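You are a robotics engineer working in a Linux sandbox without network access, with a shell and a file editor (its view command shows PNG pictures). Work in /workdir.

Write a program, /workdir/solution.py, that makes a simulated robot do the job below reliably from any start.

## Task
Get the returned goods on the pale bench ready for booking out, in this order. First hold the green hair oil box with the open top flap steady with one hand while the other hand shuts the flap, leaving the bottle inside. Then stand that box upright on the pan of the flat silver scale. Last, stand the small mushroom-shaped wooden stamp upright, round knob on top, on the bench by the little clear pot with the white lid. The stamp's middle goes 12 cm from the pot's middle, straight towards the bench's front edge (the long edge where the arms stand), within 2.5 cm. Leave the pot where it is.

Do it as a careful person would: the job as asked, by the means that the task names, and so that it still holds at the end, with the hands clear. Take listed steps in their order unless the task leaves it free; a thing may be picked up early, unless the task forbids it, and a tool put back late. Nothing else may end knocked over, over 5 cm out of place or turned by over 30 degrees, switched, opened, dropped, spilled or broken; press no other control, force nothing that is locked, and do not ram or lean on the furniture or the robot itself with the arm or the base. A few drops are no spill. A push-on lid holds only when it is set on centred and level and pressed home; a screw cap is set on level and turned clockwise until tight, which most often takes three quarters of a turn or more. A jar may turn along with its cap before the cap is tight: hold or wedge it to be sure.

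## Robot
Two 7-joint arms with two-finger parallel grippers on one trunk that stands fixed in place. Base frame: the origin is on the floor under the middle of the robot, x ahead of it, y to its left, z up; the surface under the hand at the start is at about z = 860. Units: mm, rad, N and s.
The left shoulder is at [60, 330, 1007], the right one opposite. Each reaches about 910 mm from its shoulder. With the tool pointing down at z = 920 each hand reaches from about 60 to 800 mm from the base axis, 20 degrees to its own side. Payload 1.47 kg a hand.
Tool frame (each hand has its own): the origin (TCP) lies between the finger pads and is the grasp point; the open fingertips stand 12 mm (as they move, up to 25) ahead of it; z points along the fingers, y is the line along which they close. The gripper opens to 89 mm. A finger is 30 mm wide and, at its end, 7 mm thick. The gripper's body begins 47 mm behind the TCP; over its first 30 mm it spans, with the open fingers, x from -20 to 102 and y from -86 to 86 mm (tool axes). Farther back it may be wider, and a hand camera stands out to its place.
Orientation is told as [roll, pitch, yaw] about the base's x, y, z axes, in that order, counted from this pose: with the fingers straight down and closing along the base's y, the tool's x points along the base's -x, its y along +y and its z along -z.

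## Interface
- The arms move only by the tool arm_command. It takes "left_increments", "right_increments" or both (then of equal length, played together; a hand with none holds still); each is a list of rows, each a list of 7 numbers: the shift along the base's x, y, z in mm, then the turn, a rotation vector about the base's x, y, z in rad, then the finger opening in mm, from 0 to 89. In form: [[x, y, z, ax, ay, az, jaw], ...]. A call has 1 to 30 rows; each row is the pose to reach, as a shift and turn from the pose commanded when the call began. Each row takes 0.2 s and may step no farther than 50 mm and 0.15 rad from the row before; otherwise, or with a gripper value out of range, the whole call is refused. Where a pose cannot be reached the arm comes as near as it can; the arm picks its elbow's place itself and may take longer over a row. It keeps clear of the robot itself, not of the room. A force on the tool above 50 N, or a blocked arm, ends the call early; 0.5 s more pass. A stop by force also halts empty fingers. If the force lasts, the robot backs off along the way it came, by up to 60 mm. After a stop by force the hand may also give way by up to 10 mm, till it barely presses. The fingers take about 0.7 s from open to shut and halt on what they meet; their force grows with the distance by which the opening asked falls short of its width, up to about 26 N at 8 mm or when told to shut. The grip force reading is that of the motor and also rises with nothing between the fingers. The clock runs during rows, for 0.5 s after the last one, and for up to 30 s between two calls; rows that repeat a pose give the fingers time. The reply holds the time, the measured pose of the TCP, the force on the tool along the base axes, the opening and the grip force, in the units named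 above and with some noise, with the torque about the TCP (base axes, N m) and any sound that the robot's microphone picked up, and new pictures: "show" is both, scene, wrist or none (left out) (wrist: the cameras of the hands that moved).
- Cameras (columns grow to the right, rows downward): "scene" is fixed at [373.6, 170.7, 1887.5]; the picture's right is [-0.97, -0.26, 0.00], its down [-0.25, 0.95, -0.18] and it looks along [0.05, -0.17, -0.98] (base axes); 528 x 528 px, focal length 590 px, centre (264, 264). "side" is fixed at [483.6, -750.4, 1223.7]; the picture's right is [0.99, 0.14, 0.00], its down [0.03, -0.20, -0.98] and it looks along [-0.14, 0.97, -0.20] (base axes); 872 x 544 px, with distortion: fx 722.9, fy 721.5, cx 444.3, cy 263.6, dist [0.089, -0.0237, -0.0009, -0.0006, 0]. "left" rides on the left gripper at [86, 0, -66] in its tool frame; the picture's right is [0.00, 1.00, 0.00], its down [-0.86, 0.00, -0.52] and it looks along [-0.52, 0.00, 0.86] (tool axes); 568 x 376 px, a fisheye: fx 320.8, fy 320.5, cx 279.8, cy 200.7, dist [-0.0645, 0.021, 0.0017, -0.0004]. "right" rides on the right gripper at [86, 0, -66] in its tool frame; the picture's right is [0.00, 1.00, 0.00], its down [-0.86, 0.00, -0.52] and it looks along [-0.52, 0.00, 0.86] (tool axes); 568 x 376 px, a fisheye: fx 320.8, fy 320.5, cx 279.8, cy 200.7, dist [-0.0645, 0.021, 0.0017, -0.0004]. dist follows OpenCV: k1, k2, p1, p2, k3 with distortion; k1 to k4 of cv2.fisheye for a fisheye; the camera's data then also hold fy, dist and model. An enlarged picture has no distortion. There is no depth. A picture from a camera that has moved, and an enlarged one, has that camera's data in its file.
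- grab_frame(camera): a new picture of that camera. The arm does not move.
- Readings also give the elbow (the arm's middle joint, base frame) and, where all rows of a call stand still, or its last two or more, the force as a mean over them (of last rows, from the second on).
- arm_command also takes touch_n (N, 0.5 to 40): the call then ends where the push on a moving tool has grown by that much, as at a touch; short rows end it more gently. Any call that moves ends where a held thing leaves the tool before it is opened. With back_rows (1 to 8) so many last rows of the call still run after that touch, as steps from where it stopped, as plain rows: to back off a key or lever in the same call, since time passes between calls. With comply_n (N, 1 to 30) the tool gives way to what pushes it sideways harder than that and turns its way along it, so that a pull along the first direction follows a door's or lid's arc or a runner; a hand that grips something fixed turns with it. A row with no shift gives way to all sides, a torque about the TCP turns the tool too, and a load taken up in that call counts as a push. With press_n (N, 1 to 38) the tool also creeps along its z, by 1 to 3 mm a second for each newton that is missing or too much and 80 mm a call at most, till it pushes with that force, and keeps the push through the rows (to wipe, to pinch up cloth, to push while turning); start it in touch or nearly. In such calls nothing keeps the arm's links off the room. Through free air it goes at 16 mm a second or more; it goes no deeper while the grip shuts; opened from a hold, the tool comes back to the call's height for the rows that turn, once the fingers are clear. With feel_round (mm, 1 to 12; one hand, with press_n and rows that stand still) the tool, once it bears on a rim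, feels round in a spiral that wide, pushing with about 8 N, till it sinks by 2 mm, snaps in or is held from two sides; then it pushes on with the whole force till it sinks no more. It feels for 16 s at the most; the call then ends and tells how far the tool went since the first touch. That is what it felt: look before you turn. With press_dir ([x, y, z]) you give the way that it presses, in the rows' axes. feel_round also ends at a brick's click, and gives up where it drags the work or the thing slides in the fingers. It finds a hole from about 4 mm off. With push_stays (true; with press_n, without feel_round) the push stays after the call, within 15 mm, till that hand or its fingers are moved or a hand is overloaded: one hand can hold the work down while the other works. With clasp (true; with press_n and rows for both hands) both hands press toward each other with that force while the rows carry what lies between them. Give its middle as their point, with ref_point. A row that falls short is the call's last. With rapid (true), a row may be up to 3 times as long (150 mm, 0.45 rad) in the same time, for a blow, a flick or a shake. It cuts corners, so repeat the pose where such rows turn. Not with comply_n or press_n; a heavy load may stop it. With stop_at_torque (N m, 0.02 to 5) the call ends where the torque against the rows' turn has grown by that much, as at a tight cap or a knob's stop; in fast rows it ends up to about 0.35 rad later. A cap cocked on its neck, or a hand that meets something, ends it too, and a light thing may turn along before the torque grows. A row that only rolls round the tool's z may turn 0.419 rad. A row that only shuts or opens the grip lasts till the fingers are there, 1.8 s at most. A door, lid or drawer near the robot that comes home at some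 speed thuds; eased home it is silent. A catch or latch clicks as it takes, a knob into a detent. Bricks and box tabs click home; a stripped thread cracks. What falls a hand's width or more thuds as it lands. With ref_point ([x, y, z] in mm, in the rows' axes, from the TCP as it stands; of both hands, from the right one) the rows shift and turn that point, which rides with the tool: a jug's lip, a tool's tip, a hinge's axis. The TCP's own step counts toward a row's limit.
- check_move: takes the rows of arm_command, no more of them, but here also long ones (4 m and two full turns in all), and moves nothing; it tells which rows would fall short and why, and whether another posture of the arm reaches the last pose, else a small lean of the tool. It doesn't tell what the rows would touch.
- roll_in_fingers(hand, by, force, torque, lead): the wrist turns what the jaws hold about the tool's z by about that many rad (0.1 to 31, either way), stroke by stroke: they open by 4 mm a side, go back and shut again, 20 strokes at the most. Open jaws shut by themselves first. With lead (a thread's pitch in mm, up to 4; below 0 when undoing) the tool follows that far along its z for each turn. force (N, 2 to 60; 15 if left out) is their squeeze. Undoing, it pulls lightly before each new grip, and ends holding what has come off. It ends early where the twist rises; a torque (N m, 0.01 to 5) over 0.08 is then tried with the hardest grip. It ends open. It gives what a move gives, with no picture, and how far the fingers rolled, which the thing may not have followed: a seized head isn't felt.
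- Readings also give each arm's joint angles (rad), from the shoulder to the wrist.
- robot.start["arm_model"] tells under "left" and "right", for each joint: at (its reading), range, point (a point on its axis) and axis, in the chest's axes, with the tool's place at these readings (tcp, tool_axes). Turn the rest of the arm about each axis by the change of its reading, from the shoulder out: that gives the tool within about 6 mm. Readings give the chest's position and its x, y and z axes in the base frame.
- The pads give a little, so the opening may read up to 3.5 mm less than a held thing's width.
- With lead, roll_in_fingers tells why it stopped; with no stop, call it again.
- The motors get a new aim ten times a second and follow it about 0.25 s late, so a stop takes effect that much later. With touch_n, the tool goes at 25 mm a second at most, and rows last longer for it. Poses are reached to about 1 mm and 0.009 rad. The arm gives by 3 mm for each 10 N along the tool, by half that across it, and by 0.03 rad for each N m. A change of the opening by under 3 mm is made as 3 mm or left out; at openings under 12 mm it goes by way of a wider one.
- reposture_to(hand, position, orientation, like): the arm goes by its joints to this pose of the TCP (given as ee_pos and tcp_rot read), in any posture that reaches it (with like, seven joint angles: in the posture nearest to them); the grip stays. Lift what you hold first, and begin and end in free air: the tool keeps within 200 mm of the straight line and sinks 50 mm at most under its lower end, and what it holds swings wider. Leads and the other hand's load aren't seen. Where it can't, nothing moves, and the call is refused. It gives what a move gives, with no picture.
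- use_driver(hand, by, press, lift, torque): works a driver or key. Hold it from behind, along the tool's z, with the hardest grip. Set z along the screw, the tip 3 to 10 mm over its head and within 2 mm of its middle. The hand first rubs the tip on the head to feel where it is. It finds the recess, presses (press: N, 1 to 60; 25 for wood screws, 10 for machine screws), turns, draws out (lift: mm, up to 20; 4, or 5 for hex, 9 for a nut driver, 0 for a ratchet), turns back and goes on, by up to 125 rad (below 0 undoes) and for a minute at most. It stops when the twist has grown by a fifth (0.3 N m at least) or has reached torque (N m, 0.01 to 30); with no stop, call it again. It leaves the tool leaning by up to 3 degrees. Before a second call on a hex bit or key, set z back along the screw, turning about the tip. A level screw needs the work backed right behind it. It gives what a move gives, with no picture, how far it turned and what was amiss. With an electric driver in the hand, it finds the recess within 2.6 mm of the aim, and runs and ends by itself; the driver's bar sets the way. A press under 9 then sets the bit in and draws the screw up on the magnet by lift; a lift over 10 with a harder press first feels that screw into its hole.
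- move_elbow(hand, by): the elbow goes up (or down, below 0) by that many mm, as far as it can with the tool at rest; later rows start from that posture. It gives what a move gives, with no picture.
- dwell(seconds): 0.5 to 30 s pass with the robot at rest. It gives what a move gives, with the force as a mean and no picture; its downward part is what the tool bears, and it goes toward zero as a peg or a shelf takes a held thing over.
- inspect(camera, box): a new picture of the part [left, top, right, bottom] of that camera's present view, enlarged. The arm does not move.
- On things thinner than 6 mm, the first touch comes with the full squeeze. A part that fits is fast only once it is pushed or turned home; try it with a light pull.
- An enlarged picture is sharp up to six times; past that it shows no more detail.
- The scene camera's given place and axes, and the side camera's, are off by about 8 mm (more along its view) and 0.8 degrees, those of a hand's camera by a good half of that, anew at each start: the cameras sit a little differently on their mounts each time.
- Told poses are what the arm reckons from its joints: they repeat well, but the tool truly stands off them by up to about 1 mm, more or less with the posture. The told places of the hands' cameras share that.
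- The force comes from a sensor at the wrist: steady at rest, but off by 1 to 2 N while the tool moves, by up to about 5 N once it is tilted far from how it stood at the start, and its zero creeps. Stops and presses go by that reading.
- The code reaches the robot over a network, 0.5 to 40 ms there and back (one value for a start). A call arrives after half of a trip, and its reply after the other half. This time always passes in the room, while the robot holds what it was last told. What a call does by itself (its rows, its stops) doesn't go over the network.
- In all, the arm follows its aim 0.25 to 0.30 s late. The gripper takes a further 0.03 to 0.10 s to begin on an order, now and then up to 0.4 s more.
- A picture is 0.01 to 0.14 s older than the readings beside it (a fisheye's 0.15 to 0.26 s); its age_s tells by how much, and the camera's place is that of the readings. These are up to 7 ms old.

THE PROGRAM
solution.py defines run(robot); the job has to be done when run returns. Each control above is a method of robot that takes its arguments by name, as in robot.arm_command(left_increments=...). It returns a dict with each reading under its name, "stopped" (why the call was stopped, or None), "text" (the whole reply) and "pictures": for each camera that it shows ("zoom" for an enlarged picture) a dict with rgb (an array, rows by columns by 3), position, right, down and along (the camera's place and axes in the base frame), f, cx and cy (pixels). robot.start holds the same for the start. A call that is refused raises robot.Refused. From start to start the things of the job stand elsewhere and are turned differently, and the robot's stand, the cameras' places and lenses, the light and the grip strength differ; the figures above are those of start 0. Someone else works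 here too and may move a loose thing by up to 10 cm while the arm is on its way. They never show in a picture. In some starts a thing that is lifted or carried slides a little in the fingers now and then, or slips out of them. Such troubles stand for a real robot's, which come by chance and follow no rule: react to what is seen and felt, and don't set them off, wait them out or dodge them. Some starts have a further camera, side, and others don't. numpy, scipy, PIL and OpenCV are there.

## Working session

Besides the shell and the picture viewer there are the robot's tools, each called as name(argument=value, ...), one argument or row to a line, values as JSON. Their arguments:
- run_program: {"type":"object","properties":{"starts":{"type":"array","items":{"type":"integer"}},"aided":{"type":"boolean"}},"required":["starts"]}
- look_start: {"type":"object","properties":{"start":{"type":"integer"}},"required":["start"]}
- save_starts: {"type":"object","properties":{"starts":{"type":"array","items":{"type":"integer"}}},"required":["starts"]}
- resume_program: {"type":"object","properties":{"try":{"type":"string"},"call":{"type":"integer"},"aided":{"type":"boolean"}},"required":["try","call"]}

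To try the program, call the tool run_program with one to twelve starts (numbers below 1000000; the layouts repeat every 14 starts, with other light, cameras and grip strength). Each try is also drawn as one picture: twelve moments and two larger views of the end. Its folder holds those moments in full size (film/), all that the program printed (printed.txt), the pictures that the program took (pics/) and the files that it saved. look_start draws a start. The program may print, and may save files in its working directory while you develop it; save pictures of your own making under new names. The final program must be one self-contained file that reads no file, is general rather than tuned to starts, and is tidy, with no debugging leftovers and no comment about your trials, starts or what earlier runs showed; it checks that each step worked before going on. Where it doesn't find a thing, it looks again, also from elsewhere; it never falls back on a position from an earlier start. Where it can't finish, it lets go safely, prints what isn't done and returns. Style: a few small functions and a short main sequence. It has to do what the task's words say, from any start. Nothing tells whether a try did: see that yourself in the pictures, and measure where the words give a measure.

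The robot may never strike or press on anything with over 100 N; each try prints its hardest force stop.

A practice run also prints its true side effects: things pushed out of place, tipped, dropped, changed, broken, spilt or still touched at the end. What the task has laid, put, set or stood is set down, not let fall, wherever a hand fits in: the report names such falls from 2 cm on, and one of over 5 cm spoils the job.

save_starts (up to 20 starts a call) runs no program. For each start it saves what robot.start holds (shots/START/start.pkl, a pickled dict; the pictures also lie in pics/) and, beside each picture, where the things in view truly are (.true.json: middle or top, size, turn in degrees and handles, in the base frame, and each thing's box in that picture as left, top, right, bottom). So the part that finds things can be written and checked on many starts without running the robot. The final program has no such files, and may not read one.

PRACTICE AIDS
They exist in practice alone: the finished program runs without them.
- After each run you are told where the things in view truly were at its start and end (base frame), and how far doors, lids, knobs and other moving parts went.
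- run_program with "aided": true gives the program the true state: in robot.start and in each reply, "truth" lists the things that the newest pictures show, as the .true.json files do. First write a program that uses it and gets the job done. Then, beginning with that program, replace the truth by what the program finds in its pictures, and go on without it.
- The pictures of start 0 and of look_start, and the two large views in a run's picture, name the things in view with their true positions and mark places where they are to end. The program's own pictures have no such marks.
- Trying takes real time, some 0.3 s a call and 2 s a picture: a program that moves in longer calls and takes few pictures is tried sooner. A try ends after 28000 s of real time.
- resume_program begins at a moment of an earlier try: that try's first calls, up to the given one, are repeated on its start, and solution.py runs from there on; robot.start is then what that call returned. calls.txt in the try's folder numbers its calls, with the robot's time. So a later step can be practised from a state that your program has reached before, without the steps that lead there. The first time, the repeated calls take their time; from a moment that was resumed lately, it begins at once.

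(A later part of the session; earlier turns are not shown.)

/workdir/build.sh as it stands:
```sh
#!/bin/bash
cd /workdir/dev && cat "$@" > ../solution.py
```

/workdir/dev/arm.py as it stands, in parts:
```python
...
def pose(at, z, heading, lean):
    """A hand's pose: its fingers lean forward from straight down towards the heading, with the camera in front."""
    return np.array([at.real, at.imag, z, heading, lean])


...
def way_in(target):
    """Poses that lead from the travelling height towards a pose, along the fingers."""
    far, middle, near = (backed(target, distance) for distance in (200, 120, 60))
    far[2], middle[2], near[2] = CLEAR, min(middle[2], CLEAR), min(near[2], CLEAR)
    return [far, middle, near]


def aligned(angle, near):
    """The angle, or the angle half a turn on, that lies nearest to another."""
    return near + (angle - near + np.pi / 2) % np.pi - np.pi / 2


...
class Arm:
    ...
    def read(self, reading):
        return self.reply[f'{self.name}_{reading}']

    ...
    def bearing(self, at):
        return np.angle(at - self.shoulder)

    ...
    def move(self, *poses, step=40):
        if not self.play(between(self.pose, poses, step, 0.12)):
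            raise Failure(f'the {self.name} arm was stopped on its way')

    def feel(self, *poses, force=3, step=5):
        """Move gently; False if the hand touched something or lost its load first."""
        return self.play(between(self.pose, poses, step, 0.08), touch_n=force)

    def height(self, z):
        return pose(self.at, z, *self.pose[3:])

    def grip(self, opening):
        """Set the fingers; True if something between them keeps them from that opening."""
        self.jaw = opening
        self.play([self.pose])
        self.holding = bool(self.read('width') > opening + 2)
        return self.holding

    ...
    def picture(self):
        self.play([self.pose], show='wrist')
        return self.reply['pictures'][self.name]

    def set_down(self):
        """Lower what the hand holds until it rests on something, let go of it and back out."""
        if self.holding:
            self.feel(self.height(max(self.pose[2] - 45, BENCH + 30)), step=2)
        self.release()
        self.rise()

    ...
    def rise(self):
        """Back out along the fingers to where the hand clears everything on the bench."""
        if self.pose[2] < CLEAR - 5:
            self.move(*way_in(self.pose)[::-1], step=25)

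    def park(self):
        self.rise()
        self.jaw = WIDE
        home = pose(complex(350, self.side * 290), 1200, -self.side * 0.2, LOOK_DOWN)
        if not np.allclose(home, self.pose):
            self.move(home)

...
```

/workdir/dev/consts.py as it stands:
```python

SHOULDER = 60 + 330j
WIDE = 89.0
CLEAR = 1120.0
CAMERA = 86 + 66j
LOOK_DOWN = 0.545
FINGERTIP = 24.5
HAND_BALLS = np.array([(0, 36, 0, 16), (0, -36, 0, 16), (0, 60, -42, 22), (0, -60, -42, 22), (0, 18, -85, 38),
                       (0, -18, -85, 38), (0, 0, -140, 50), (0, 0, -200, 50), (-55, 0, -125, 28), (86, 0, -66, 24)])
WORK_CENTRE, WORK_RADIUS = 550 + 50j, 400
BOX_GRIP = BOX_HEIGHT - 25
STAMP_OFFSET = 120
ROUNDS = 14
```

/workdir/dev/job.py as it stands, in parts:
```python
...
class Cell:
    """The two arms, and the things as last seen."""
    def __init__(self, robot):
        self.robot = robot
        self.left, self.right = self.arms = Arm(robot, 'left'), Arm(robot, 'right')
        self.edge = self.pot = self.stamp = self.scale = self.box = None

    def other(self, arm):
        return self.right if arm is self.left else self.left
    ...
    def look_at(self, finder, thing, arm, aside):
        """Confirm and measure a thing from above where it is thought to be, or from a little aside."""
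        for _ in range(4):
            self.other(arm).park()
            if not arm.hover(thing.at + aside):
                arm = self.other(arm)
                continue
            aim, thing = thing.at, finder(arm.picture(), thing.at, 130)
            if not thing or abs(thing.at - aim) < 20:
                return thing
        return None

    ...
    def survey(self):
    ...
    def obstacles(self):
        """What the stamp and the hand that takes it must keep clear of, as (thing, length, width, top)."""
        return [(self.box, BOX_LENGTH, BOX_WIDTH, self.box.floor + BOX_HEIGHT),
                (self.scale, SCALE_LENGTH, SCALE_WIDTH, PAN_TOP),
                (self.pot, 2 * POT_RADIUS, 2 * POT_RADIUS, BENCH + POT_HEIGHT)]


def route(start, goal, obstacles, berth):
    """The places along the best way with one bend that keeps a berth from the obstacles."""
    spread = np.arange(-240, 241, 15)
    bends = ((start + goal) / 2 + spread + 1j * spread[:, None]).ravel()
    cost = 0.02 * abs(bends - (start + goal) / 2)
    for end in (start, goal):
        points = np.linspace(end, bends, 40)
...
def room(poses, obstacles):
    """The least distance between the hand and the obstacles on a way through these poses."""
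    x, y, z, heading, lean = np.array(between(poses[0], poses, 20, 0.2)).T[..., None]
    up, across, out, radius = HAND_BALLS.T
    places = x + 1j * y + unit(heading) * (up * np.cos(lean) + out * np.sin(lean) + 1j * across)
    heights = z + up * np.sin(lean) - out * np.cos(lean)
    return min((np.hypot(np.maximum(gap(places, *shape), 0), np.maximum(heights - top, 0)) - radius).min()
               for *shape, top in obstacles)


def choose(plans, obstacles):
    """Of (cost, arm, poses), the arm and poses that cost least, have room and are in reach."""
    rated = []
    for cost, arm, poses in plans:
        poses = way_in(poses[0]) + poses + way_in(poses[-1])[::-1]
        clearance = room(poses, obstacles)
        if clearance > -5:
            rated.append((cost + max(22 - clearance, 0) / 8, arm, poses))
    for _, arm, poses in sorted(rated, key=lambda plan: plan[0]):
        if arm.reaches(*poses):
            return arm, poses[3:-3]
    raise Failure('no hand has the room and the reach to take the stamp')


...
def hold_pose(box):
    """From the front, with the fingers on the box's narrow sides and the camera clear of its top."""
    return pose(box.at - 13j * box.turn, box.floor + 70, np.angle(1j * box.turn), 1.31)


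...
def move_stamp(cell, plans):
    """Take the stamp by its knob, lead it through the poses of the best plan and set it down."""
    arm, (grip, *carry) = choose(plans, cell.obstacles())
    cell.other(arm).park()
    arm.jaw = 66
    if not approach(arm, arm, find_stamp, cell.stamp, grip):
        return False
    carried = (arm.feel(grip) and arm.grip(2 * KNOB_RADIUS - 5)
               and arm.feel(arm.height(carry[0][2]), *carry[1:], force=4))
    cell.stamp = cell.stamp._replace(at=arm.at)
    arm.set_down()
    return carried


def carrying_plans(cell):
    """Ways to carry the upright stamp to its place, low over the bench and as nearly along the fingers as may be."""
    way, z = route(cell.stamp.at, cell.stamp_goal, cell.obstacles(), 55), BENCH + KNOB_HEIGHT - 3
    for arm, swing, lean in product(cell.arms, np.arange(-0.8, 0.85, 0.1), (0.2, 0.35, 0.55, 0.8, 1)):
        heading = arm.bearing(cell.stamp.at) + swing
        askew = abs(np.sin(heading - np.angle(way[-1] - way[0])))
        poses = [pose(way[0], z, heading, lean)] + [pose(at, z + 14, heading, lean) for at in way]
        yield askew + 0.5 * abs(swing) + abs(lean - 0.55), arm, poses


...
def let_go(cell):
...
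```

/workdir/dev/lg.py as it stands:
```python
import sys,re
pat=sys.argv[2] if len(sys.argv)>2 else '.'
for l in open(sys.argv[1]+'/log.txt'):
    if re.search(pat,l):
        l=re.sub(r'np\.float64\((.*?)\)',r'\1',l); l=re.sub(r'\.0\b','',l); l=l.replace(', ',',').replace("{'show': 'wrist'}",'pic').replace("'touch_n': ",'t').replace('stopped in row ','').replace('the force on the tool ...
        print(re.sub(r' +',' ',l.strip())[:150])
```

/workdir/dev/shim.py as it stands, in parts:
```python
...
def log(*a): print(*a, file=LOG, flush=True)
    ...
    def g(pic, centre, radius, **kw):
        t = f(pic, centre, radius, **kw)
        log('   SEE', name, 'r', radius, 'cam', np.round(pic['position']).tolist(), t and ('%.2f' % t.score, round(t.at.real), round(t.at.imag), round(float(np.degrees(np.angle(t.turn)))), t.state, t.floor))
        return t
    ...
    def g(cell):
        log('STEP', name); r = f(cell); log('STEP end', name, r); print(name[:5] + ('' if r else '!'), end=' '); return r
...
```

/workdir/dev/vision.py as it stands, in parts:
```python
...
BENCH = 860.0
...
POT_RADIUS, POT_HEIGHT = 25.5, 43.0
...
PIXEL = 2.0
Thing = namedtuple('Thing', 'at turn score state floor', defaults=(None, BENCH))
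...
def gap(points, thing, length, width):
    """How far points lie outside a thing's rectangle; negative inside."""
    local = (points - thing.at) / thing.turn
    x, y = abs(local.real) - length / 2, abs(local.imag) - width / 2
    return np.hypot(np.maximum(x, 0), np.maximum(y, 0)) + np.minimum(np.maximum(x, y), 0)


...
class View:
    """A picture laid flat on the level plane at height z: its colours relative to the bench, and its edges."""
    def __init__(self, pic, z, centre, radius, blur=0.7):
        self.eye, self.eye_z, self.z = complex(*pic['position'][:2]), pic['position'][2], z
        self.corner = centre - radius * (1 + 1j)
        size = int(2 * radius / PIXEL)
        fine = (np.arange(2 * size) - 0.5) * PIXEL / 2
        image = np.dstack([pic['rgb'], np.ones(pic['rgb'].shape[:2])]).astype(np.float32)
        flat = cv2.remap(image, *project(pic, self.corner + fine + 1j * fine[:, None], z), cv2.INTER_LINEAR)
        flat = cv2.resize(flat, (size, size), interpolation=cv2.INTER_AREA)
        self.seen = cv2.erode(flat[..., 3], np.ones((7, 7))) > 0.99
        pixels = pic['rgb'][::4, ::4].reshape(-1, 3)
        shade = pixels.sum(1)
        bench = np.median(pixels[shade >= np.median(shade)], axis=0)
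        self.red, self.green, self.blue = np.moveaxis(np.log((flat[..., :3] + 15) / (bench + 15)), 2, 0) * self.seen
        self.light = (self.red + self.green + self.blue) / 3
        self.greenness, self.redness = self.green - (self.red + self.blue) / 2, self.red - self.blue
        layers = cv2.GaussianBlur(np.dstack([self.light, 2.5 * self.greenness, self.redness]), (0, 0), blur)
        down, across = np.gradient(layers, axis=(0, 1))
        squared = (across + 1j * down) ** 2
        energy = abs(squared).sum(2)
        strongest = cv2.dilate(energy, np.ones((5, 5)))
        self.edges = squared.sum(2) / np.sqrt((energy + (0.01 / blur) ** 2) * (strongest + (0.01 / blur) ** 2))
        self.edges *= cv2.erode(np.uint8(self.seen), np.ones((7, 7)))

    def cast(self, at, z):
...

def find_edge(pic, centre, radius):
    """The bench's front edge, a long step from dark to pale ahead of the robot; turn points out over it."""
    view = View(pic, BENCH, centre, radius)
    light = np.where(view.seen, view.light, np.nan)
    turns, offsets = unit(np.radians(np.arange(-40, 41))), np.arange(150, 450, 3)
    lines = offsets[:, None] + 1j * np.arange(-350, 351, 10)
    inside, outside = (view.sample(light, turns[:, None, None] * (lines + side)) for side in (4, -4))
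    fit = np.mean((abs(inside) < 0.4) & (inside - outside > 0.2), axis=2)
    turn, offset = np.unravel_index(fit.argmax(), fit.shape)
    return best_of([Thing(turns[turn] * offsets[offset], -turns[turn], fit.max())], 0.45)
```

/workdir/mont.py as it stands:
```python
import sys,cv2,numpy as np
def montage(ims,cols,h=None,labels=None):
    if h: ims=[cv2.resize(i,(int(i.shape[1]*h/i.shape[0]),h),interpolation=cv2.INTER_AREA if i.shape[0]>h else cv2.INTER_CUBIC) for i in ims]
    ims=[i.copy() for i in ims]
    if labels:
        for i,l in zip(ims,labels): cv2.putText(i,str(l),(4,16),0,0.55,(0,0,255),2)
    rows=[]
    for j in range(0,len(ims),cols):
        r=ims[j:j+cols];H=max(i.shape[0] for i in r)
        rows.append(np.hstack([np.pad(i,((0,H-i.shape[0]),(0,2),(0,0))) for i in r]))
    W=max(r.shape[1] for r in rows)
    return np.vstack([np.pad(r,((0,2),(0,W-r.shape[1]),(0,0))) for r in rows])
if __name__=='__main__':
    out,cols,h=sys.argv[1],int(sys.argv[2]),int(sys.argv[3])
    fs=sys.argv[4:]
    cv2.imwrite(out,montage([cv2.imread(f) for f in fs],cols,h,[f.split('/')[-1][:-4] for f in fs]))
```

View /workdir/v/a.png

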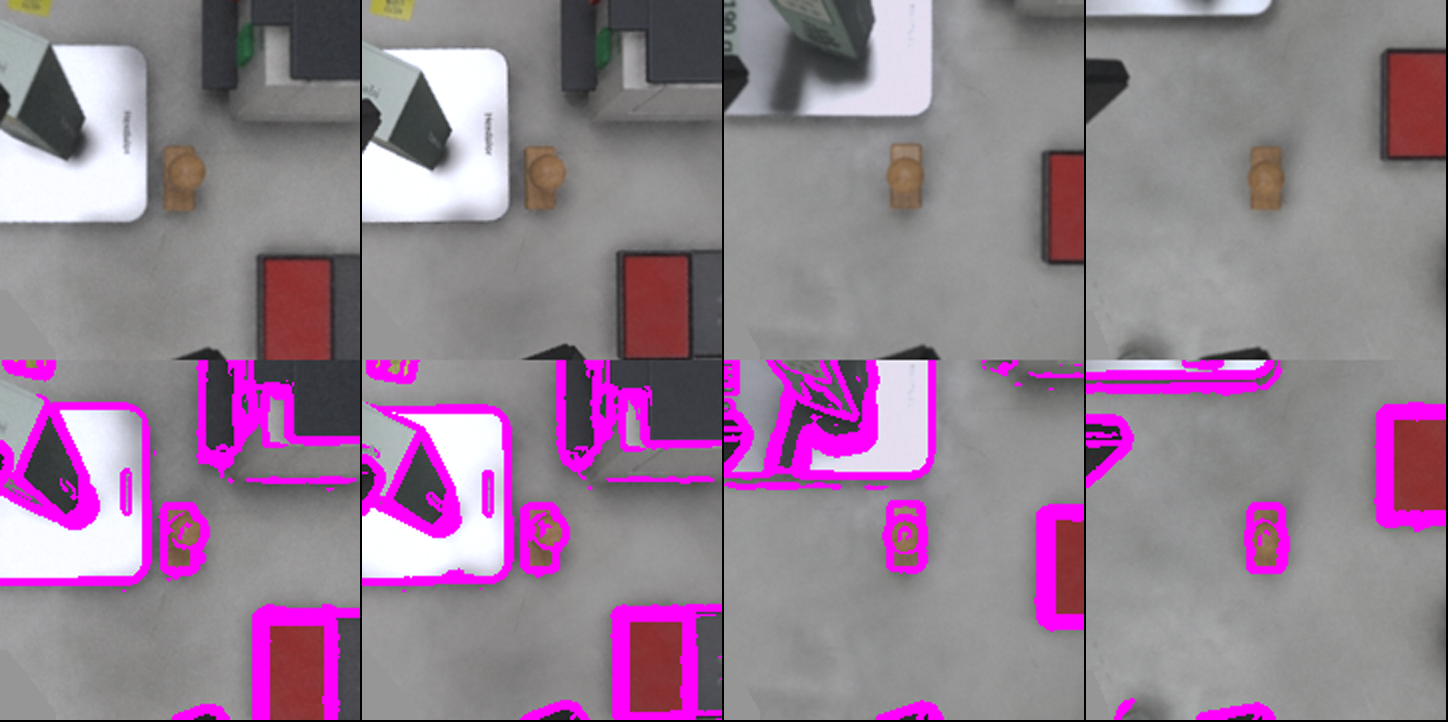

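```bash
cd /workdir && cat > dev/ed.py <<'E'
def edit(f,*pairs):
    s=open(f).read()
    for a,b in pairs:
        assert s.count(a)==1,a
        s=s.replace(a,b)
    open(f,'w').write(s)
E
python3 - <<'E'
import sys; sys.path.insert(0,'dev')
from ed import edit
edit('dev/vision.py',
('''        self.edges = squared.sum(2) / np.sqrt((energy + (0.01 / blur) ** 2) * (strongest + (0.01 / blur) ** 2))
        self.edges *= cv2.erode(np.uint8(self.seen), np.ones((7, 7)))
''','''        inner, grain = cv2.erode(np.uint8(self.seen), np.ones((7, 7))), (0.01 / blur) ** 2
        self.contrast = inner * np.sqrt(energy)
        self.edges = inner * squared.sum(2) / np.sqrt((energy + grain) * (strongest + grain))
'''),
('''def find_edge(''','''def find_outlines(pic, centre, radius):
    """Points on the outlines of whatever is on the bench round a place."""
    view = View(pic, BENCH, centre, radius, blur=1.1)
    rows, columns = np.nonzero(view.contrast > 0.05)
    return view.corner + PIXEL * (columns + 1j * rows)[::5]


def find_edge('''))
edit('dev/job.py',
('''self.scale = self.box = None
''','''self.scale = self.box = None
        self.close_ups = {}
'''),
('''            aim, thing = thing.at, finder(arm.picture(), thing.at, 130)
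''','''            self.close_ups[finder] = arm.picture()
            aim, thing = thing.at, finder(self.close_ups[finder], thing.at, 130)
'''),
('''BENCH + POT_HEIGHT)]
''','''BENCH + POT_HEIGHT)]

    def clutter(self):
        """Anything else round the stamp, as one obstacle of many points and of a guessed height."""
        points = find_outlines(self.close_ups[find_stamp], self.stamp.at, 105)
        for known in [(self.stamp, 50, 70), *self.obstacles()]:
            points = points[gap(points, *known[:3]) > 15]
        return [(Thing(points[:, None, None], 1, 0), 0, 0, BENCH + 110)]
'''),
('''    return min((np.hypot(np.maximum(gap(places, *shape), 0), np.maximum(heights - top, 0)) - radius).min()
               for *shape, top in obstacles)
''','''    return min(np.min(np.hypot(gap(places, *shape).clip(0), (heights - top).clip(0)) - radius, initial=np.inf)
               for *shape, top in obstacles)
'''),
('def choose(plans, obstacles):','def choose(plans, obstacles, clutter):'),
("cost + max(22 - clearance, 0) / 8,","cost + max(22 - clearance, 0) / 8 + max(15 - room(poses, clutter), 0) / 12,"),
("choose(plans, cell.obstacles())","choose(plans, cell.obstacles(), cell.clutter())"),
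('''    for arm, swing, lean in product(cell.arms, np.arange(-0.8, 0.85, 0.1), (0.2, 0.35, 0.55, 0.8, 1)):
        heading = arm.bearing(cell.stamp.at) + swing
        askew = abs(np.sin(heading - np.angle(way[-1] - way[0])))
        poses = [pose(way[0], z, heading, lean)] + [pose(at, z + 14, heading, lean) for at in way]
        yield askew + 0.5 * abs(swing) + abs(lean - 0.55), arm, poses
''','''    for arm, swing, lean in product(cell.arms, np.arange(-0.8, 0.85, 0.1), (0.2, 0.35, 0.55, 0.8, 1)):
        headings = arm.bearing(np.array(way)) + swing
        askew = abs(np.sin(headings - np.angle(way[-1] - way[0]))).mean()
        poses = [pose(at, z + 14, heading, lean) for at, heading in zip(way, headings)]
        yield askew + 0.5 * abs(swing) + abs(lean - 0.55), arm, [pose(way[0], z, headings[0], lean), *poses]
'''))
E
cat > dev/exp3.py <<'E'


# dev scenario: first put the stamp or the box elsewhere, then do the job
_run = run
def shift_stamp(cell, offset):
    goal = cell.box.at + offset
    class C(Cell): stamp_goal = goal
    cell.__class__ = C
    move_stamp(cell, carrying_plans(cell))
    cell.__class__ = Cell
def shift_box(cell, by, turn):
    arm, box = cell.right, cell.box
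    cell.left.park(); arm.park(); g = hold_pose(box)
    arm.move(*way_in(g)); arm.feel(g); arm.grip(50)
    arm.move(arm.height(g[2] + 8), g + pose(by, 8, turn, 0), step=8)
    arm.set_down()
def knock(cell, direction):
    arm, at = cell.left, cell.stamp.at
    cell.right.park(); arm.jaw = 0; h = aligned(np.angle(direction) + np.pi / 2, arm.bearing(at))
    arm.move(pose(at - 45 * direction, CLEAR, h, 0)); arm.move(arm.height(945), step=20)
    arm.move(pose(at + 35 * direction, 945, h, 0), step=8); arm.rise()
def run(robot):
    cell = Cell(robot); cell.survey()
    key = min(LAY, key=lambda k: abs(LAY[k] - (cell.stamp.at - cell.box.at)) + 3 * abs(BASE[k] - cell.box.at))
    SCEN[key](cell); let_go(cell); log('STEP scenario set')
    class R:
        def __getattr__(s, n): return getattr(robot, n)
    r = R(); r.start = robot.dwell(seconds=0.5)
    _run(r)
LAY = {0: 254-65j, 1: 165+16j, 2: 273-92j, 3: 204-23j, 4: 215-29j, 5: 269-1j, 6: 204-53j, 7: 182, 8: 252-71j, 9: 310+108j, 10: 293-43j, 11: 296-94j, 12: 255+9j, 13: 204-14j}
BASE = {0: 410+100j, 1: 460+100j, 2: 460+100j, 3: 410+100j, 4: 460+100j, 5: 460+100j, 6: 410+50j, 7: 460+100j, 8: 460+150j, 9: 410+100j, 10: 410+150j, 11: 410+100j, 12: 460+100j, 13: 410+100j}
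SCEN = {8: lambda c: shift_stamp(c, 312 + 108j), 5: lambda c: shift_stamp(c, 315 + 112j),
        0: lambda c: knock(c, -1), 6: lambda c: knock(c, -1j), 10: lambda c: knock(c, -1), 4: lambda c: knock(c, 1),
        11: lambda c: shift_box(c, 70 - 70j, 0.5), 2: lambda c: shift_box(c, -80 + 40j, -0.5), 9: lambda c: shift_box(c, 90, -0.3)}
E
./build.sh vision.py consts.py arm.py job.py shim.py exp3.py
```

```text
(no output)
```

run_program(
  starts=[218,229,224,230,221,226],
  aided=true,
)

```text
start 218: the program ran to its end; ended at 325 s after 270 calls; force stops 0; side effects: none; picture: runs/021_start218/film.png
truly, at the start (base frame, mm): returned hair oil box middle [460.0, 150.0, 936.0], turned 0.0 degrees; hair oil box flap middle [460.0, 176.0, 1037.0], turned to 100.0 degrees (shut 0.0, open 160.0); check scale pan top [648.0, 300.0, 878.0], turned -90.0 degrees; rubber stamp middle [712.0, 79.0, 899.0], turned -90.0 degrees; bench front strip top [420.0, 0.0, 860.0], turned -90.0 degrees; hair oil flask middle [460.0, 150.0, 933.0], turned 0.0 degrees; sample pot lid middle [600.0, -140.0, 897.0], turned -90.0 degrees; check scale tare button middle [544.0, 245.0, 879.0], slid to -0.0 (shut 0.0, open 2.0); sample pot middle [600.0, -140.0, 880.0], turned -90.0 degrees
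truly, at the end (base frame, mm): returned hair oil box middle [644.0, 305.0, 954.0], turned -27.0 degrees; hair oil box flap middle [643.0, 304.0, 1030.0], turned to -0.0 degrees (shut 0.0, open 160.0); check scale pan top [648.0, 300.0, 878.0], turned -90.0 degrees; rubber stamp middle [479.0, -138.0, 899.0], turned -117.0 degrees; bench front strip top [420.0, 0.0, 860.0], turned -90.0 degrees; check scale tare button middle [544.0, 245.0, 879.0], slid to -0.0 (shut 0.0, open 2.0); hair oil flask middle [646.0, 307.0, 951.0], turned -26.0 degrees; sample pot lid middle [600.0, -140.0, 897.0], turned -90.0 degrees; check scale middle [630.0, 300.0, 869.0], turned -90.0 degrees; sample pot middle [600.0, -140.0, 880.0], turned -90.0 degrees
truly, parts that move: hair oil box flap turns from 0 (shut) to 160 (open) degrees: 100 at the start, -0 to 100 on the way, -0 at the end; check scale tare button slides from 0 (shut) to 2 (open) mm: -0 at the start, -0 to -0 on the way, -0 at the end; copper brown shampoo bottle pump slides from 0 (shut) to 8 (open) mm: -0 at the start, -0 to -0 on the way, -0 at the end; slate blue tester bottle pump slides from 0 (shut) to 8 (open) mm: -0 at the start, -0 to -0 on the way, -0 at the end; green print key slides from 0 (shut) to 4 (open) mm: -0 at the start, -0 to -0 on the way, -0 at the end; ticket station power switch turns from -8 (shut) to 8 (open) degrees: 8 at the start, 8 to 8 on the way, 8 at the end; ticket roll lid turns from 0 (shut) to 105 (open) degrees: -0 at the start, -0 to -0 on the way, -0 at the end
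shut_ weigh place Done.

start 229: the program ran to its end; ended at 315 s after 225 calls; force stops 0; side effects: none; picture: runs/021_start229/film.png
truly, at the start (base frame, mm): returned hair oil box middle [460.0, 100.0, 936.0], turned 0.0 degrees; hair oil box flap middle [460.0, 126.0, 1037.0], turned to 100.0 degrees (shut 0.0, open 160.0); check scale pan top [648.0, 250.0, 878.0], turned -90.0 degrees; rubber stamp middle [729.0, 99.0, 899.0], turned -90.0 degrees; bench front strip top [420.0, -50.0, 860.0], turned -90.0 degrees; hair oil flask middle [460.0, 100.0, 933.0], turned 0.0 degrees; check scale tare button middle [544.0, 195.0, 879.0], slid to -0.0 (shut 0.0, open 2.0)
truly, at the end (base frame, mm): returned hair oil box middle [647.0, 254.0, 954.0], turned -25.0 degrees; hair oil box flap middle [647.0, 253.0, 1030.0], turned to -0.0 degrees (shut 0.0, open 160.0); check scale pan top [648.0, 250.0, 878.0], turned -90.0 degrees; rubber stamp middle [478.0, -188.0, 899.0], turned -122.0 degrees; bench front strip top [420.0, -50.0, 860.0], turned -90.0 degrees; check scale tare button middle [544.0, 195.0, 879.0], slid to -0.0 (shut 0.0, open 2.0); hair oil flask middle [647.0, 254.0, 951.0], turned -24.0 degrees; sample pot lid middle [600.0, -190.0, 897.0], turned -90.0 degrees; sample pot middle [600.0, -190.0, 880.0], turned -90.0 degrees; return slip card middle [490.0, 500.0, 860.0], turned -90.0 degrees; check scale middle [630.0, 250.0, 869.0], turned -90.0 degrees
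truly, parts that move: hair oil box flap turns from 0 (shut) to 160 (open) degrees: 100 at the start, -0 to 100 on the way, -0 at the end; check scale tare button slides from 0 (shut) to 2 (open) mm: -0 at the start, -0 to -0 on the way, -0 at the end; copper brown shampoo bottle pump slides from 0 (shut) to 8 (open) mm: -0 at the start, -0 to -0 on the way, -0 at the end; slate blue tester bottle pump slides from 0 (shut) to 8 (open) mm: -0 at the start, -0 to -0 on the way, -0 at the end; green print key slides from 0 (shut) to 4 (open) mm: -0 at the start, -0 to -0 on the way, -0 at the end; ticket roll lid turns from 0 (shut) to 105 (open) degrees: -0 at the start, -0 to -0 on the way, -0 at the end; ticket station power switch turns from -8 (shut) to 8 (open) degrees: 8 at the start, 8 to 8 on the way, 8 at the end
shut_ weigh place Done.

start 224: the program crashed; ended at 44 s after 23 calls; force stops 0; side effects: none; picture: runs/021_start224/film.png
truly, at the start (base frame, mm): returned hair oil box middle [410.0, 100.0, 936.0], turned 0.0 degrees; hair oil box flap middle [410.0, 126.0, 1037.0], turned to 100.0 degrees (shut 0.0, open 160.0); check scale pan top [598.0, 250.0, 878.0], turned -90.0 degrees; rubber stamp middle [664.0, 35.0, 899.0], turned -90.0 degrees; bench front strip top [370.0, -50.0, 860.0], turned -90.0 degrees; hair oil flask middle [410.0, 100.0, 933.0], turned 0.0 degrees; sample pot lid middle [550.0, -190.0, 897.0], turned -90.0 degrees; sample pot middle [550.0, -190.0, 880.0], turned -90.0 degrees; check scale tare button middle [494.0, 195.0, 879.0], slid to -0.0 (shut 0.0, open 2.0)
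truly, at the end (base frame, mm): returned hair oil box middle [410.0, 100.0, 936.0], turned 0.0 degrees; hair oil box flap middle [410.0, 126.0, 1037.0], turned to 100.0 degrees (shut 0.0, open 160.0); check scale pan top [598.0, 250.0, 878.0], turned -90.0 degrees; rubber stamp middle [664.0, 35.0, 899.0], turned -90.0 degrees; bench front strip top [370.0, -50.0, 860.0], turned -90.0 degrees; slate blue tester bottle pump middle [887.0, -90.0, 1054.0], slid to -0.0 (shut 0.0, open 8.0); hair oil flask middle [410.0, 100.0, 933.0], turned 0.0 degrees; check scale tare button middle [494.0, 195.0, 879.0], slid to -0.0 (shut 0.0, open 2.0); check scale middle [580.0, 250.0, 869.0], turned -90.0 degrees; ink pad middle [870.0, 80.0, 868.0], turned -90.0 degrees; green print key middle [765.0, 308.0, 933.0], slid to -0.0 (shut 0.0, open 4.0); sample pot lid middle [550.0, -190.0, 897.0], turned -90.0 degrees; slate blue tester bottle middle [890.0, -90.0, 948.0], turned -90.0 degrees; sample pot middle [550.0, -190.0, 880.0], turned -90.0 degrees; ticket roll lid middle [839.0, 331.0, 970.0], turned to -0.0 degrees (shut 0.0, open 105.0); copper brown shampoo bottle pump middle [896.0, -218.0, 1066.0], slid to -0.0 (shut 0.0, open 8.0)
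truly, parts that move: hair oil box flap turns from 0 (shut) to 160 (open) degrees: 100 at the start, 100 to 100 on the way, 100 at the end; check scale tare button slides from 0 (shut) to 2 (open) mm: -0 at the start, -0 to -0 on the way, -0 at the end; slate blue tester bottle pump slides from 0 (shut) to 8 (open) mm: -0 at the start, -0 to -0 on the way, -0 at the end; copper brown shampoo bottle pump slides from 0 (shut) to 8 (open) mm: -0 at the start, -0 to -0 on the way, -0 at the end; green print key slides from 0 (shut) to 4 (open) mm: -0 at the start, -0 to -0 on the way, -0 at the end; ticket station power switch turns from -8 (shut) to 8 (open) degrees: 8 at the start, 8 to 8 on the way, 8 at the end; ticket roll lid turns from 0 (shut) to 105 (open) degrees: -0 at the start, -0 to -0 on the way, -0 at the end
Traceback (most recent call last):
  File "solution.py", line 799, in run
    SCEN[key](cell); let_go(cell); log('STEP scenario set')
    ~~~~~~~~~^^^^^^
  File "solution.py", line 807, in <lambda>
    0: lambda c: knock(c, -1), 6: lambda c: knock(c, -1j), 10: lambda c: knock(c, -1), 4: lambda c: knock(c, 1),
                 ~~~~~^^^^^^^
  File "solution.py", line 794, in knock
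    arm.move(pose(at - 45 * direction, CLEAR, h, 0)); arm.move(arm.height(945), step=20)
    ~~~~~~~~^^^^^^^^^^^^^^^^^^^^^^^^^^^^^^^^^^^^^^^^
  File "solution.py", line 362, in move
    raise Failure(f'the {self.name} arm was stopped on its way')
<run_path>.Failure: the left arm was stopped on its way

start 230: the program crashed; ended at 55 s after 29 calls; force stops 0; side effects: none; picture: runs/021_start230/film.png
truly, at the start (base frame, mm): returned hair oil box middle [410.0, 50.0, 936.0], turned 0.0 degrees; hair oil box flap middle [410.0, 76.0, 1037.0], turned to 100.0 degrees (shut 0.0, open 160.0); check scale pan top [598.0, 200.0, 878.0], turned -90.0 degrees; rubber stamp middle [614.0, -3.0, 899.0], turned -90.0 degrees; bench front strip top [370.0, -100.0, 860.0], turned -90.0 degrees; hair oil flask middle [410.0, 50.0, 933.0], turned 0.0 degrees; check scale tare button middle [494.0, 145.0, 879.0], slid to -0.0 (shut 0.0, open 2.0); check scale middle [580.0, 200.0, 869.0], turned -90.0 degrees
truly, at the end (base frame, mm): returned hair oil box middle [410.0, 50.0, 936.0], turned 0.0 degrees; hair oil box flap middle [410.0, 76.0, 1037.0], turned to 100.0 degrees (shut 0.0, open 160.0); check scale pan top [598.0, 200.0, 878.0], turned -90.0 degrees; rubber stamp middle [621.0, -63.0, 899.0], turned -79.0 degrees; bench front strip top [370.0, -100.0, 860.0], turned -90.0 degrees; hair oil flask middle [410.0, 50.0, 933.0], turned 0.0 degrees; sample pot lid middle [550.0, -240.0, 897.0], turned -90.0 degrees; sample pot middle [550.0, -240.0, 880.0], turned -90.0 degrees; check scale tare button middle [494.0, 145.0, 879.0], slid to -0.0 (shut 0.0, open 2.0); slate blue tester bottle pump middle [887.0, -140.0, 1054.0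], slid to -0.0 (shut 0.0, open 8.0); check scale middle [580.0, 200.0, 869.0], turned -90.0 degrees; ink pad middle [870.0, 30.0, 868.0], turned -90.0 degrees; slate blue tester bottle middle [890.0, -140.0, 948.0], turned -90.0 degrees; green print key middle [765.0, 258.0, 933.0], slid to -0.0 (shut 0.0, open 4.0); copper brown shampoo bottle pump middle [896.0, -268.0, 1066.0], slid to -0.0 (shut 0.0, open 8.0); copper brown shampoo bottle middle [900.0, -270.0, 953.0], turned -90.0 degrees
truly, parts that move: hair oil box flap turns from 0 (shut) to 160 (open) degrees: 100 at the start, 100 to 100 on the way, 100 at the end; check scale tare button slides from 0 (shut) to 2 (open) mm: -0 at the start, -0 to -0 on the way, -0 at the end; copper brown shampoo bottle pump slides from 0 (shut) to 8 (open) mm: -0 at the start, -0 to -0 on the way, -0 at the end; slate blue tester bottle pump slides from 0 (shut) to 8 (open) mm: -0 at the start, -0 to -0 on the way, -0 at the end; green print key slides from 0 (shut) to 4 (open) mm: -0 at the start, -0 to -0 on the way, -0 at the end; ticket station power switch turns from -8 (shut) to 8 (open) degrees: 8 at the start, 8 to 8 on the way, 8 at the end; ticket roll lid turns from 0 (shut) to 105 (open) degrees: -0 at the start, -0 to -0 on the way, -0 at the end
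Traceback (most recent call last):
  File "solution.py", line 799, in run
    SCEN[key](cell); let_go(cell); log('STEP scenario set')
    ~~~~~~~~~^^^^^^
  File "solution.py", line 807, in <lambda>
    0: lambda c: knock(c, -1), 6: lambda c: knock(c, -1j), 10: lambda c: knock(c, -1), 4: lambda c: knock(c, 1),
                                            ~~~~~^^^^^^^^
  File "solution.py", line 795, in knock
    arm.move(pose(at + 35 * direction, 945, h, 0), step=8); arm.rise()
                                                            ~~~~~~~~^^
  File "solution.py", line 402, in rise
    self.move(*way_in(self.pose)[::-1], step=25)
    ~~~~~~~~~^^^^^^^^^^^^^^^^^^^^^^^^^^^^^^^^^^^
  File "solution.py", line 362, in move
    raise Failure(f'the {self.name} arm was stopped on its way')
<run_path>.Failure: the left arm was stopped on its way

start 221: the program ran to its end; ended at 288 s after 178 calls; force stops 0; side effects: none; picture: runs/021_start221/film.png
truly, at the start (base frame, mm): returned hair oil box middle [410.0, 100.0, 936.0], turned 0.0 degrees; hair oil box flap middle [410.0, 126.0, 1037.0], turned to 100.0 degrees (shut 0.0, open 160.0); check scale pan top [598.0, 250.0, 878.0], turned -90.0 degrees; rubber stamp middle [706.0, 6.0, 899.0], turned -90.0 degrees; bench front strip top [370.0, -50.0, 860.0], turned -90.0 degrees; hair oil flask middle [410.0, 100.0, 933.0], turned 0.0 degrees; check scale tare button middle [494.0, 195.0, 879.0], slid to -0.0 (shut 0.0, open 2.0); sample pot lid middle [550.0, -190.0, 897.0], turned -90.0 degrees; sample pot middle [550.0, -190.0, 880.0], turned -90.0 degrees; check scale middle [580.0, 250.0, 869.0], turned -90.0 degrees
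truly, at the end (base frame, mm): returned hair oil box middle [594.0, 259.0, 954.0], turned -25.0 degrees; hair oil box flap middle [594.0, 257.0, 1030.0], turned to -0.0 degrees (shut 0.0, open 160.0); check scale pan top [598.0, 250.0, 878.0], turned -90.0 degrees; rubber stamp middle [432.0, -193.0, 899.0], turned -98.0 degrees; bench front strip top [370.0, -50.0, 860.0], turned -90.0 degrees; hair oil flask middle [594.0, 259.0, 951.0], turned -25.0 degrees; check scale tare button middle [494.0, 195.0, 879.0], slid to -0.0 (shut 0.0, open 2.0); sample pot lid middle [550.0, -190.0, 897.0], turned -90.0 degrees; sample pot middle [550.0, -190.0, 880.0], turned -90.0 degrees; check scale middle [580.0, 250.0, 869.0], turned -90.0 degrees; return slip card middle [440.0, 500.0, 860.0], turned -90.0 degrees; old yellow offer ticket middle [580.0, 420.0, 860.0], turned -102.0 degrees
truly, parts that move: hair oil box flap turns from 0 (shut) to 160 (open) degrees: 100 at the start, -0 to 100 on the way, -0 at the end; check scale tare button slides from 0 (shut) to 2 (open) mm: -0 at the start, -0 to -0 on the way, -0 at the end; copper brown shampoo bottle pump slides from 0 (shut) to 8 (open) mm: -0 at the start, -0 to -0 on the way, -0 at the end; slate blue tester bottle pump slides from 0 (shut) to 8 (open) mm: -0 at the start, -0 to -0 on the way, -0 at the end; green print key slides from 0 (shut) to 4 (open) mm: -0 at the start, -0 to -0 on the way, -0 at the end; ticket station power switch turns from -8 (shut) to 8 (open) degrees: 8 at the start, 8 to 8 on the way, 8 at the end; ticket roll lid turns from 0 (shut) to 105 (open) degrees: -0 at the start, -0 to -0 on the way, -0 at the end
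shut_ weigh place Done.

start 226: the program ran to its end; ended at 364 s after 315 calls; force stops 0; side effects: none; picture: runs/021_start226/film.png
truly, at the start (base frame, mm): returned hair oil box middle [460.0, 100.0, 936.0], turned 0.0 degrees; hair oil box flap middle [460.0, 126.0, 1037.0], turned to 100.0 degrees (shut 0.0, open 160.0); check scale pan top [648.0, 250.0, 878.0], turned -90.0 degrees; rubber stamp middle [733.0, 8.0, 899.0], turned -90.0 degrees; bench front strip top [420.0, -50.0, 860.0], turned -90.0 degrees; hair oil flask middle [460.0, 100.0, 933.0], turned 0.0 degrees; sample pot lid middle [600.0, -190.0, 897.0], turned -90.0 degrees; sample pot middle [600.0, -190.0, 880.0], turned -90.0 degrees; check scale tare button middle [544.0, 195.0, 879.0], slid to -0.0 (shut 0.0, open 2.0)
truly, at the end (base frame, mm): returned hair oil box middle [644.0, 248.0, 954.0], turned -101.0 degrees; hair oil box flap middle [642.0, 248.0, 1030.0], turned to -0.0 degrees (shut 0.0, open 160.0); check scale pan top [648.0, 250.0, 878.0], turned -90.0 degrees; rubber stamp middle [477.0, -185.0, 899.0], turned -97.0 degrees; bench front strip top [420.0, -50.0, 860.0], turned -90.0 degrees; check scale tare button middle [544.0, 195.0, 879.0], slid to -0.0 (shut 0.0, open 2.0); sample pot lid middle [600.0, -190.0, 897.0], turned -90.0 degrees; sample pot middle [600.0, -190.0, 880.0], turned -90.0 degrees; return slip card middle [490.0, 500.0, 860.0], turned -90.0 degrees; check scale middle [630.0, 250.0, 869.0], turned -90.0 degrees
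truly, parts that move: hair oil box flap turns from 0 (shut) to 160 (open) degrees: 100 at the start, -0 to 100 on the way, -0 at the end; check scale tare button slides from 0 (shut) to 2 (open) mm: -0 at the start, -0 to -0 on the way, -0 at the end; copper brown shampoo bottle pump slides from 0 (shut) to 8 (open) mm: -0 at the start, -0 to -0 on the way, -0 at the end; slate blue tester bottle pump slides from 0 (shut) to 8 (open) mm: -0 at the start, -0 to -0 on the way, -0 at the end; green print key slides from 0 (shut) to 4 (open) mm: -0 at the start, -0 to -0 on the way, -0 at the end; ticket station power switch turns from -8 (shut) to 8 (open) degrees: 8 at the start, 8 to 8 on the way, 8 at the end; ticket roll lid turns from 0 (shut) to 105 (open) degrees: -0 at the start, -0 to -0 on the way, -0 at the end
shut_ weigh place! place! place Done.
```

```bash
cd /workdir && for s in 218 229 221; do echo == $s; python3 dev/lg.py runs/021_start$s 2>/dev/null | awk '/scenario set/{f=1} f{print}' | grep -E "STOP|j 26|\* (check scale|sample|ticket|green)|r 130" | sed -n '1,4p;/j 26/p' | uniq | cut -c1-120; done; echo == 226;  python3 dev/lg.py runs/021_start226 2>/dev/null| awk '/STEP place/{f=1} f{print}' | grep -E "STEP|j 26|\*|STOP|stamp r 130" | cut -c1-135
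```

```text
== 218
SEE find_pot r 130 cam [586,-140,1222] ('0.87',602,-138,0,None,860)
SEE find_stamp r 130 cam [667,186,1229] ('0.85',775,267,-168,'upright',860)
SEE find_stamp r 130 cam [687,193,1229] ('0.85',774,267,-168,'upright',860)
SEE find_scale r 130 cam [613,294,1221] ('0.77',628,306,0,None,860)
l 272.6 [774.01,266.71,918,0.31,0.35] j 26 at [773.7,267.1,918.3] F [0.37,-0.11,-0.14] w 30.8 19
l 296.7 [482,-138,932,-0.44,0.35] j 26 at [481.4,-138.6,931.5] F [0.3,-0.5,-1.1] w 30.8 18.4 {t4}
l 299.1 [482,-138,890,-0.44,0.35] j 26 at [481.2,-138.8,918.3] F [0.5,-0.4,-0.2] w 30.8 18.6 {t3} STOP 9 (left hand): fo
== 229
SEE find_pot r 130 cam [588,-185,1221] ('0.83',598,-190,0,None,860)
SEE find_stamp r 130 cam [683,152,1229] ('0.84',776,216,-176,'upright',860)
SEE find_scale r 130 cam [624,256,1222] ('0.84',632,254,0,None,860)
SEE find_box r 130 cam [450,106,1222] ('0.86',462,104,0,'open',860)
l 262.9 [777.64,215.69,918,0.34,0.35] j 26 at [777.3,215.9,917.1] F [-0.15,0.05,0.56] w 30.8 17.2
l 287.2 [478.02,-187.91,932,-0.39,0.35] j 26 at [477.2,-188.9,931.4] F [0.1,0.1,0] w 30.8 17.7 {t4}
l 289.7 [478.02,-187.91,890,-0.39,0.35] j 26 at [478,-187.8,917.2] F [-0.3,0,0.7] w 30.8 18.1 {t3} STOP 10 (left hand): 
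== 221
SEE find_pot r 130 cam [546,-200,1222] ('0.82',552,-194,0,None,860)
SEE find_stamp r 130 cam [700,-2,1221] ('0.86',709,3,-176,'upright',860)
SEE find_scale r 130 cam [574,240,1222] ('0.79',582,256,0,None,860)
SEE find_box r 130 cam [469,19,1221] ('0.88',480,34,27,'open',860)
r 250 [709.43,3.25,918,0.67,0.55] j 26 at [710.1,3.5,918] F [0.11,-0.15,-0.49] w 30.4 17.5
r 266.2 [432,-192,932,0.56,0.55] j 26 at [432.9,-191.8,931.7] F [0.4,-0.1,-1.6] w 30.4 17.8 {t4}
r 268.7 [432,-192,890,0.56,0.55] j 26 at [433.1,-191.9,918.4] F [-0.1,0,-0.5] w 30.4 18 {t3} STOP 10 (right hand): force
== 226
STEP place_stamp
r 251.7 [731.89,13.91,918,0.67,1] j 66 at [695.5,-16.7,951.3] F [0.8,0,-0.6] w 66 0 {t3} STOP None
STEP end place_stamp False
SEE find_stamp r 130 cam [594,-67,1229] ('0.82',732,13,0,'upright',860)
SEE find_stamp r 130 cam [631,-39,1229] ('0.83',732,13,176,'upright',860)
STEP place_stamp
r 285 [731.75,13.4,918,0.67,1] j 66 at [701.8,-9.3,946] F [0.4,0,-0.2] w 66 0.1 {t3} STOP None
STEP end place_stamp False
SEE find_stamp r 130 cam [600,-61,1230] ('0.81',732,14,-8,'upright',860)
SEE find_stamp r 130 cam [631,-39,1230] ('0.82',732,14,-8,'upright',860)
STEP place_stamp
r 325.2 [732.11,13.72,918,0.67,1] j 26 at [731.9,13.4,919.5] F [0.17,0.07,-0.47] w 30.4 18.2
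* rubber stamp ([731,12,899],-90,0,None)
r 340.7 [478,-184,932,0.54,1] j 26 at [478.1,-184.3,933] F [0.3,0.2,-1.1] w 30.4 18.1 {t4}
* rubber stamp ([477,-185,914],-97,0,None)
r 343.4 [478,-184,890,0.54,1] j 26 at [478.2,-184.1,918.2] F [-0.1,0.1,0] w 30.4 18.2 {t3} STOP 11 (right hand): force; the
* rubber stamp ([477,-185,899],-98,0,None)
* rubber stamp ([477,-185,899],-97,0,None)
STEP end place_stamp True
SEE find_stamp r 130 cam [478,-184,1222] ('0.85',475,-180,168,'upright',860)
```

```bash
cd /workdir && python3 dev/lg.py runs/021_start226 2>/dev/null| awk '/STEP end weigh/{f=1} f{print}' | grep -E "^r " | cut -c1-125 | head -16; python3 dev/lg.py runs/018_start212 2>/dev/null| grep -E "j 26" | head -1; python3 mont.py v/a.png 3 400 runs/021_start226/film/0[89]*.png runs/021_start226/film/10*.png
```

```text
r 226.6 [560.05,-194.3,1120,0.26,0.55] j 89 at [561.1,-194.4,1119.7] F [-0.1,0.2,-0.6] w 88.8 0.1
r 227.3 [560.05,-194.3,1120,0.26,0.55] j 89 at [560.8,-194.4,1119.8] F [-0.07,-0.04,-0.47] w 88.8 0.1 pic
r 228.9 [623.22,-41.73,1120,0.47,0.84] j 89 at [623.8,-41.2,1120.1] F [0,0.3,-0.2] w 88.8 0.1
r 229.7 [623.22,-41.73,1120,0.47,0.84] j 89 at [623.9,-41.4,1120] F [0.35,0.19,-0.56] w 88.8 0.1 pic
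r 232.3 [350,-290,1200,0.2,0.55] j 89 at [350.9,-289.4,1199.7] F [-0.1,0.2,-0.2] w 88.8 0
r 243.4 [600.3,-91.01,1120,0.67,1] j 66 at [601.3,-90.9,1120] F [0.7,-0.6,-1] w 66 0.1
r 244.2 [600.3,-91.01,1120,0.67,1] j 66 at [601,-90.5,1119.9] F [0.32,0.2,-0.45] w 66 0 pic
r 246.3 [652.93,-49.04,982.84,0.67,1] j 66 at [653.8,-48.7,982.2] F [0.3,0.4,-1] w 66 0.1
r 247.1 [652.93,-49.04,982.84,0.67,1] j 66 at [653.9,-48.7,982.3] F [0.12,0.13,-0.71] w 66 0.2 pic
r 249.1 [692.41,-17.57,950.42,0.67,1] j 66 at [691.5,-18.3,953.3] F [0,0.3,-0.8] w 66 0.1
r 250.7 [692.41,-17.57,950.42,0.67,1] j 66 at [692.2,-18.4,952.2] F [0.17,0.22,-0.68] w 66 0 pic
r 251.7 [731.89,13.91,918,0.67,1] j 66 at [695.5,-16.7,951.3] F [0.8,0,-0.6] w 66 0 {t3} STOP None
r 253.1 [695.5,-16.7,951.3,0.67,1.01] j 70 at [696.3,-16.5,952.3] F [0.4,0.2,-0.5] w 70 0
r 254 [695.5,-16.7,951.3,0.67,1.01] j 89 at [696,-16.4,952.1] F [0.37,0.29,-0.7] w 88.8 0
r 257 [562.12,-121.42,1120,0.67,1.01] j 89 at [562.2,-121.4,1121.1] F [0.3,-0.1,-0.5] w 88.8 0.1
r 258.8 [560.05,-194.3,1120,0.26,0.55] j 89 at [559.9,-194.2,1120.7] F [0.2,0.2,-0.7] w 88.8 0.2
l 201.5 [731.89,8.25,918,-0.15,0.55] j 26 at [731.4,7.8,918.1] F [-0.51,0.23,0.3] w 30.7 18.1
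```

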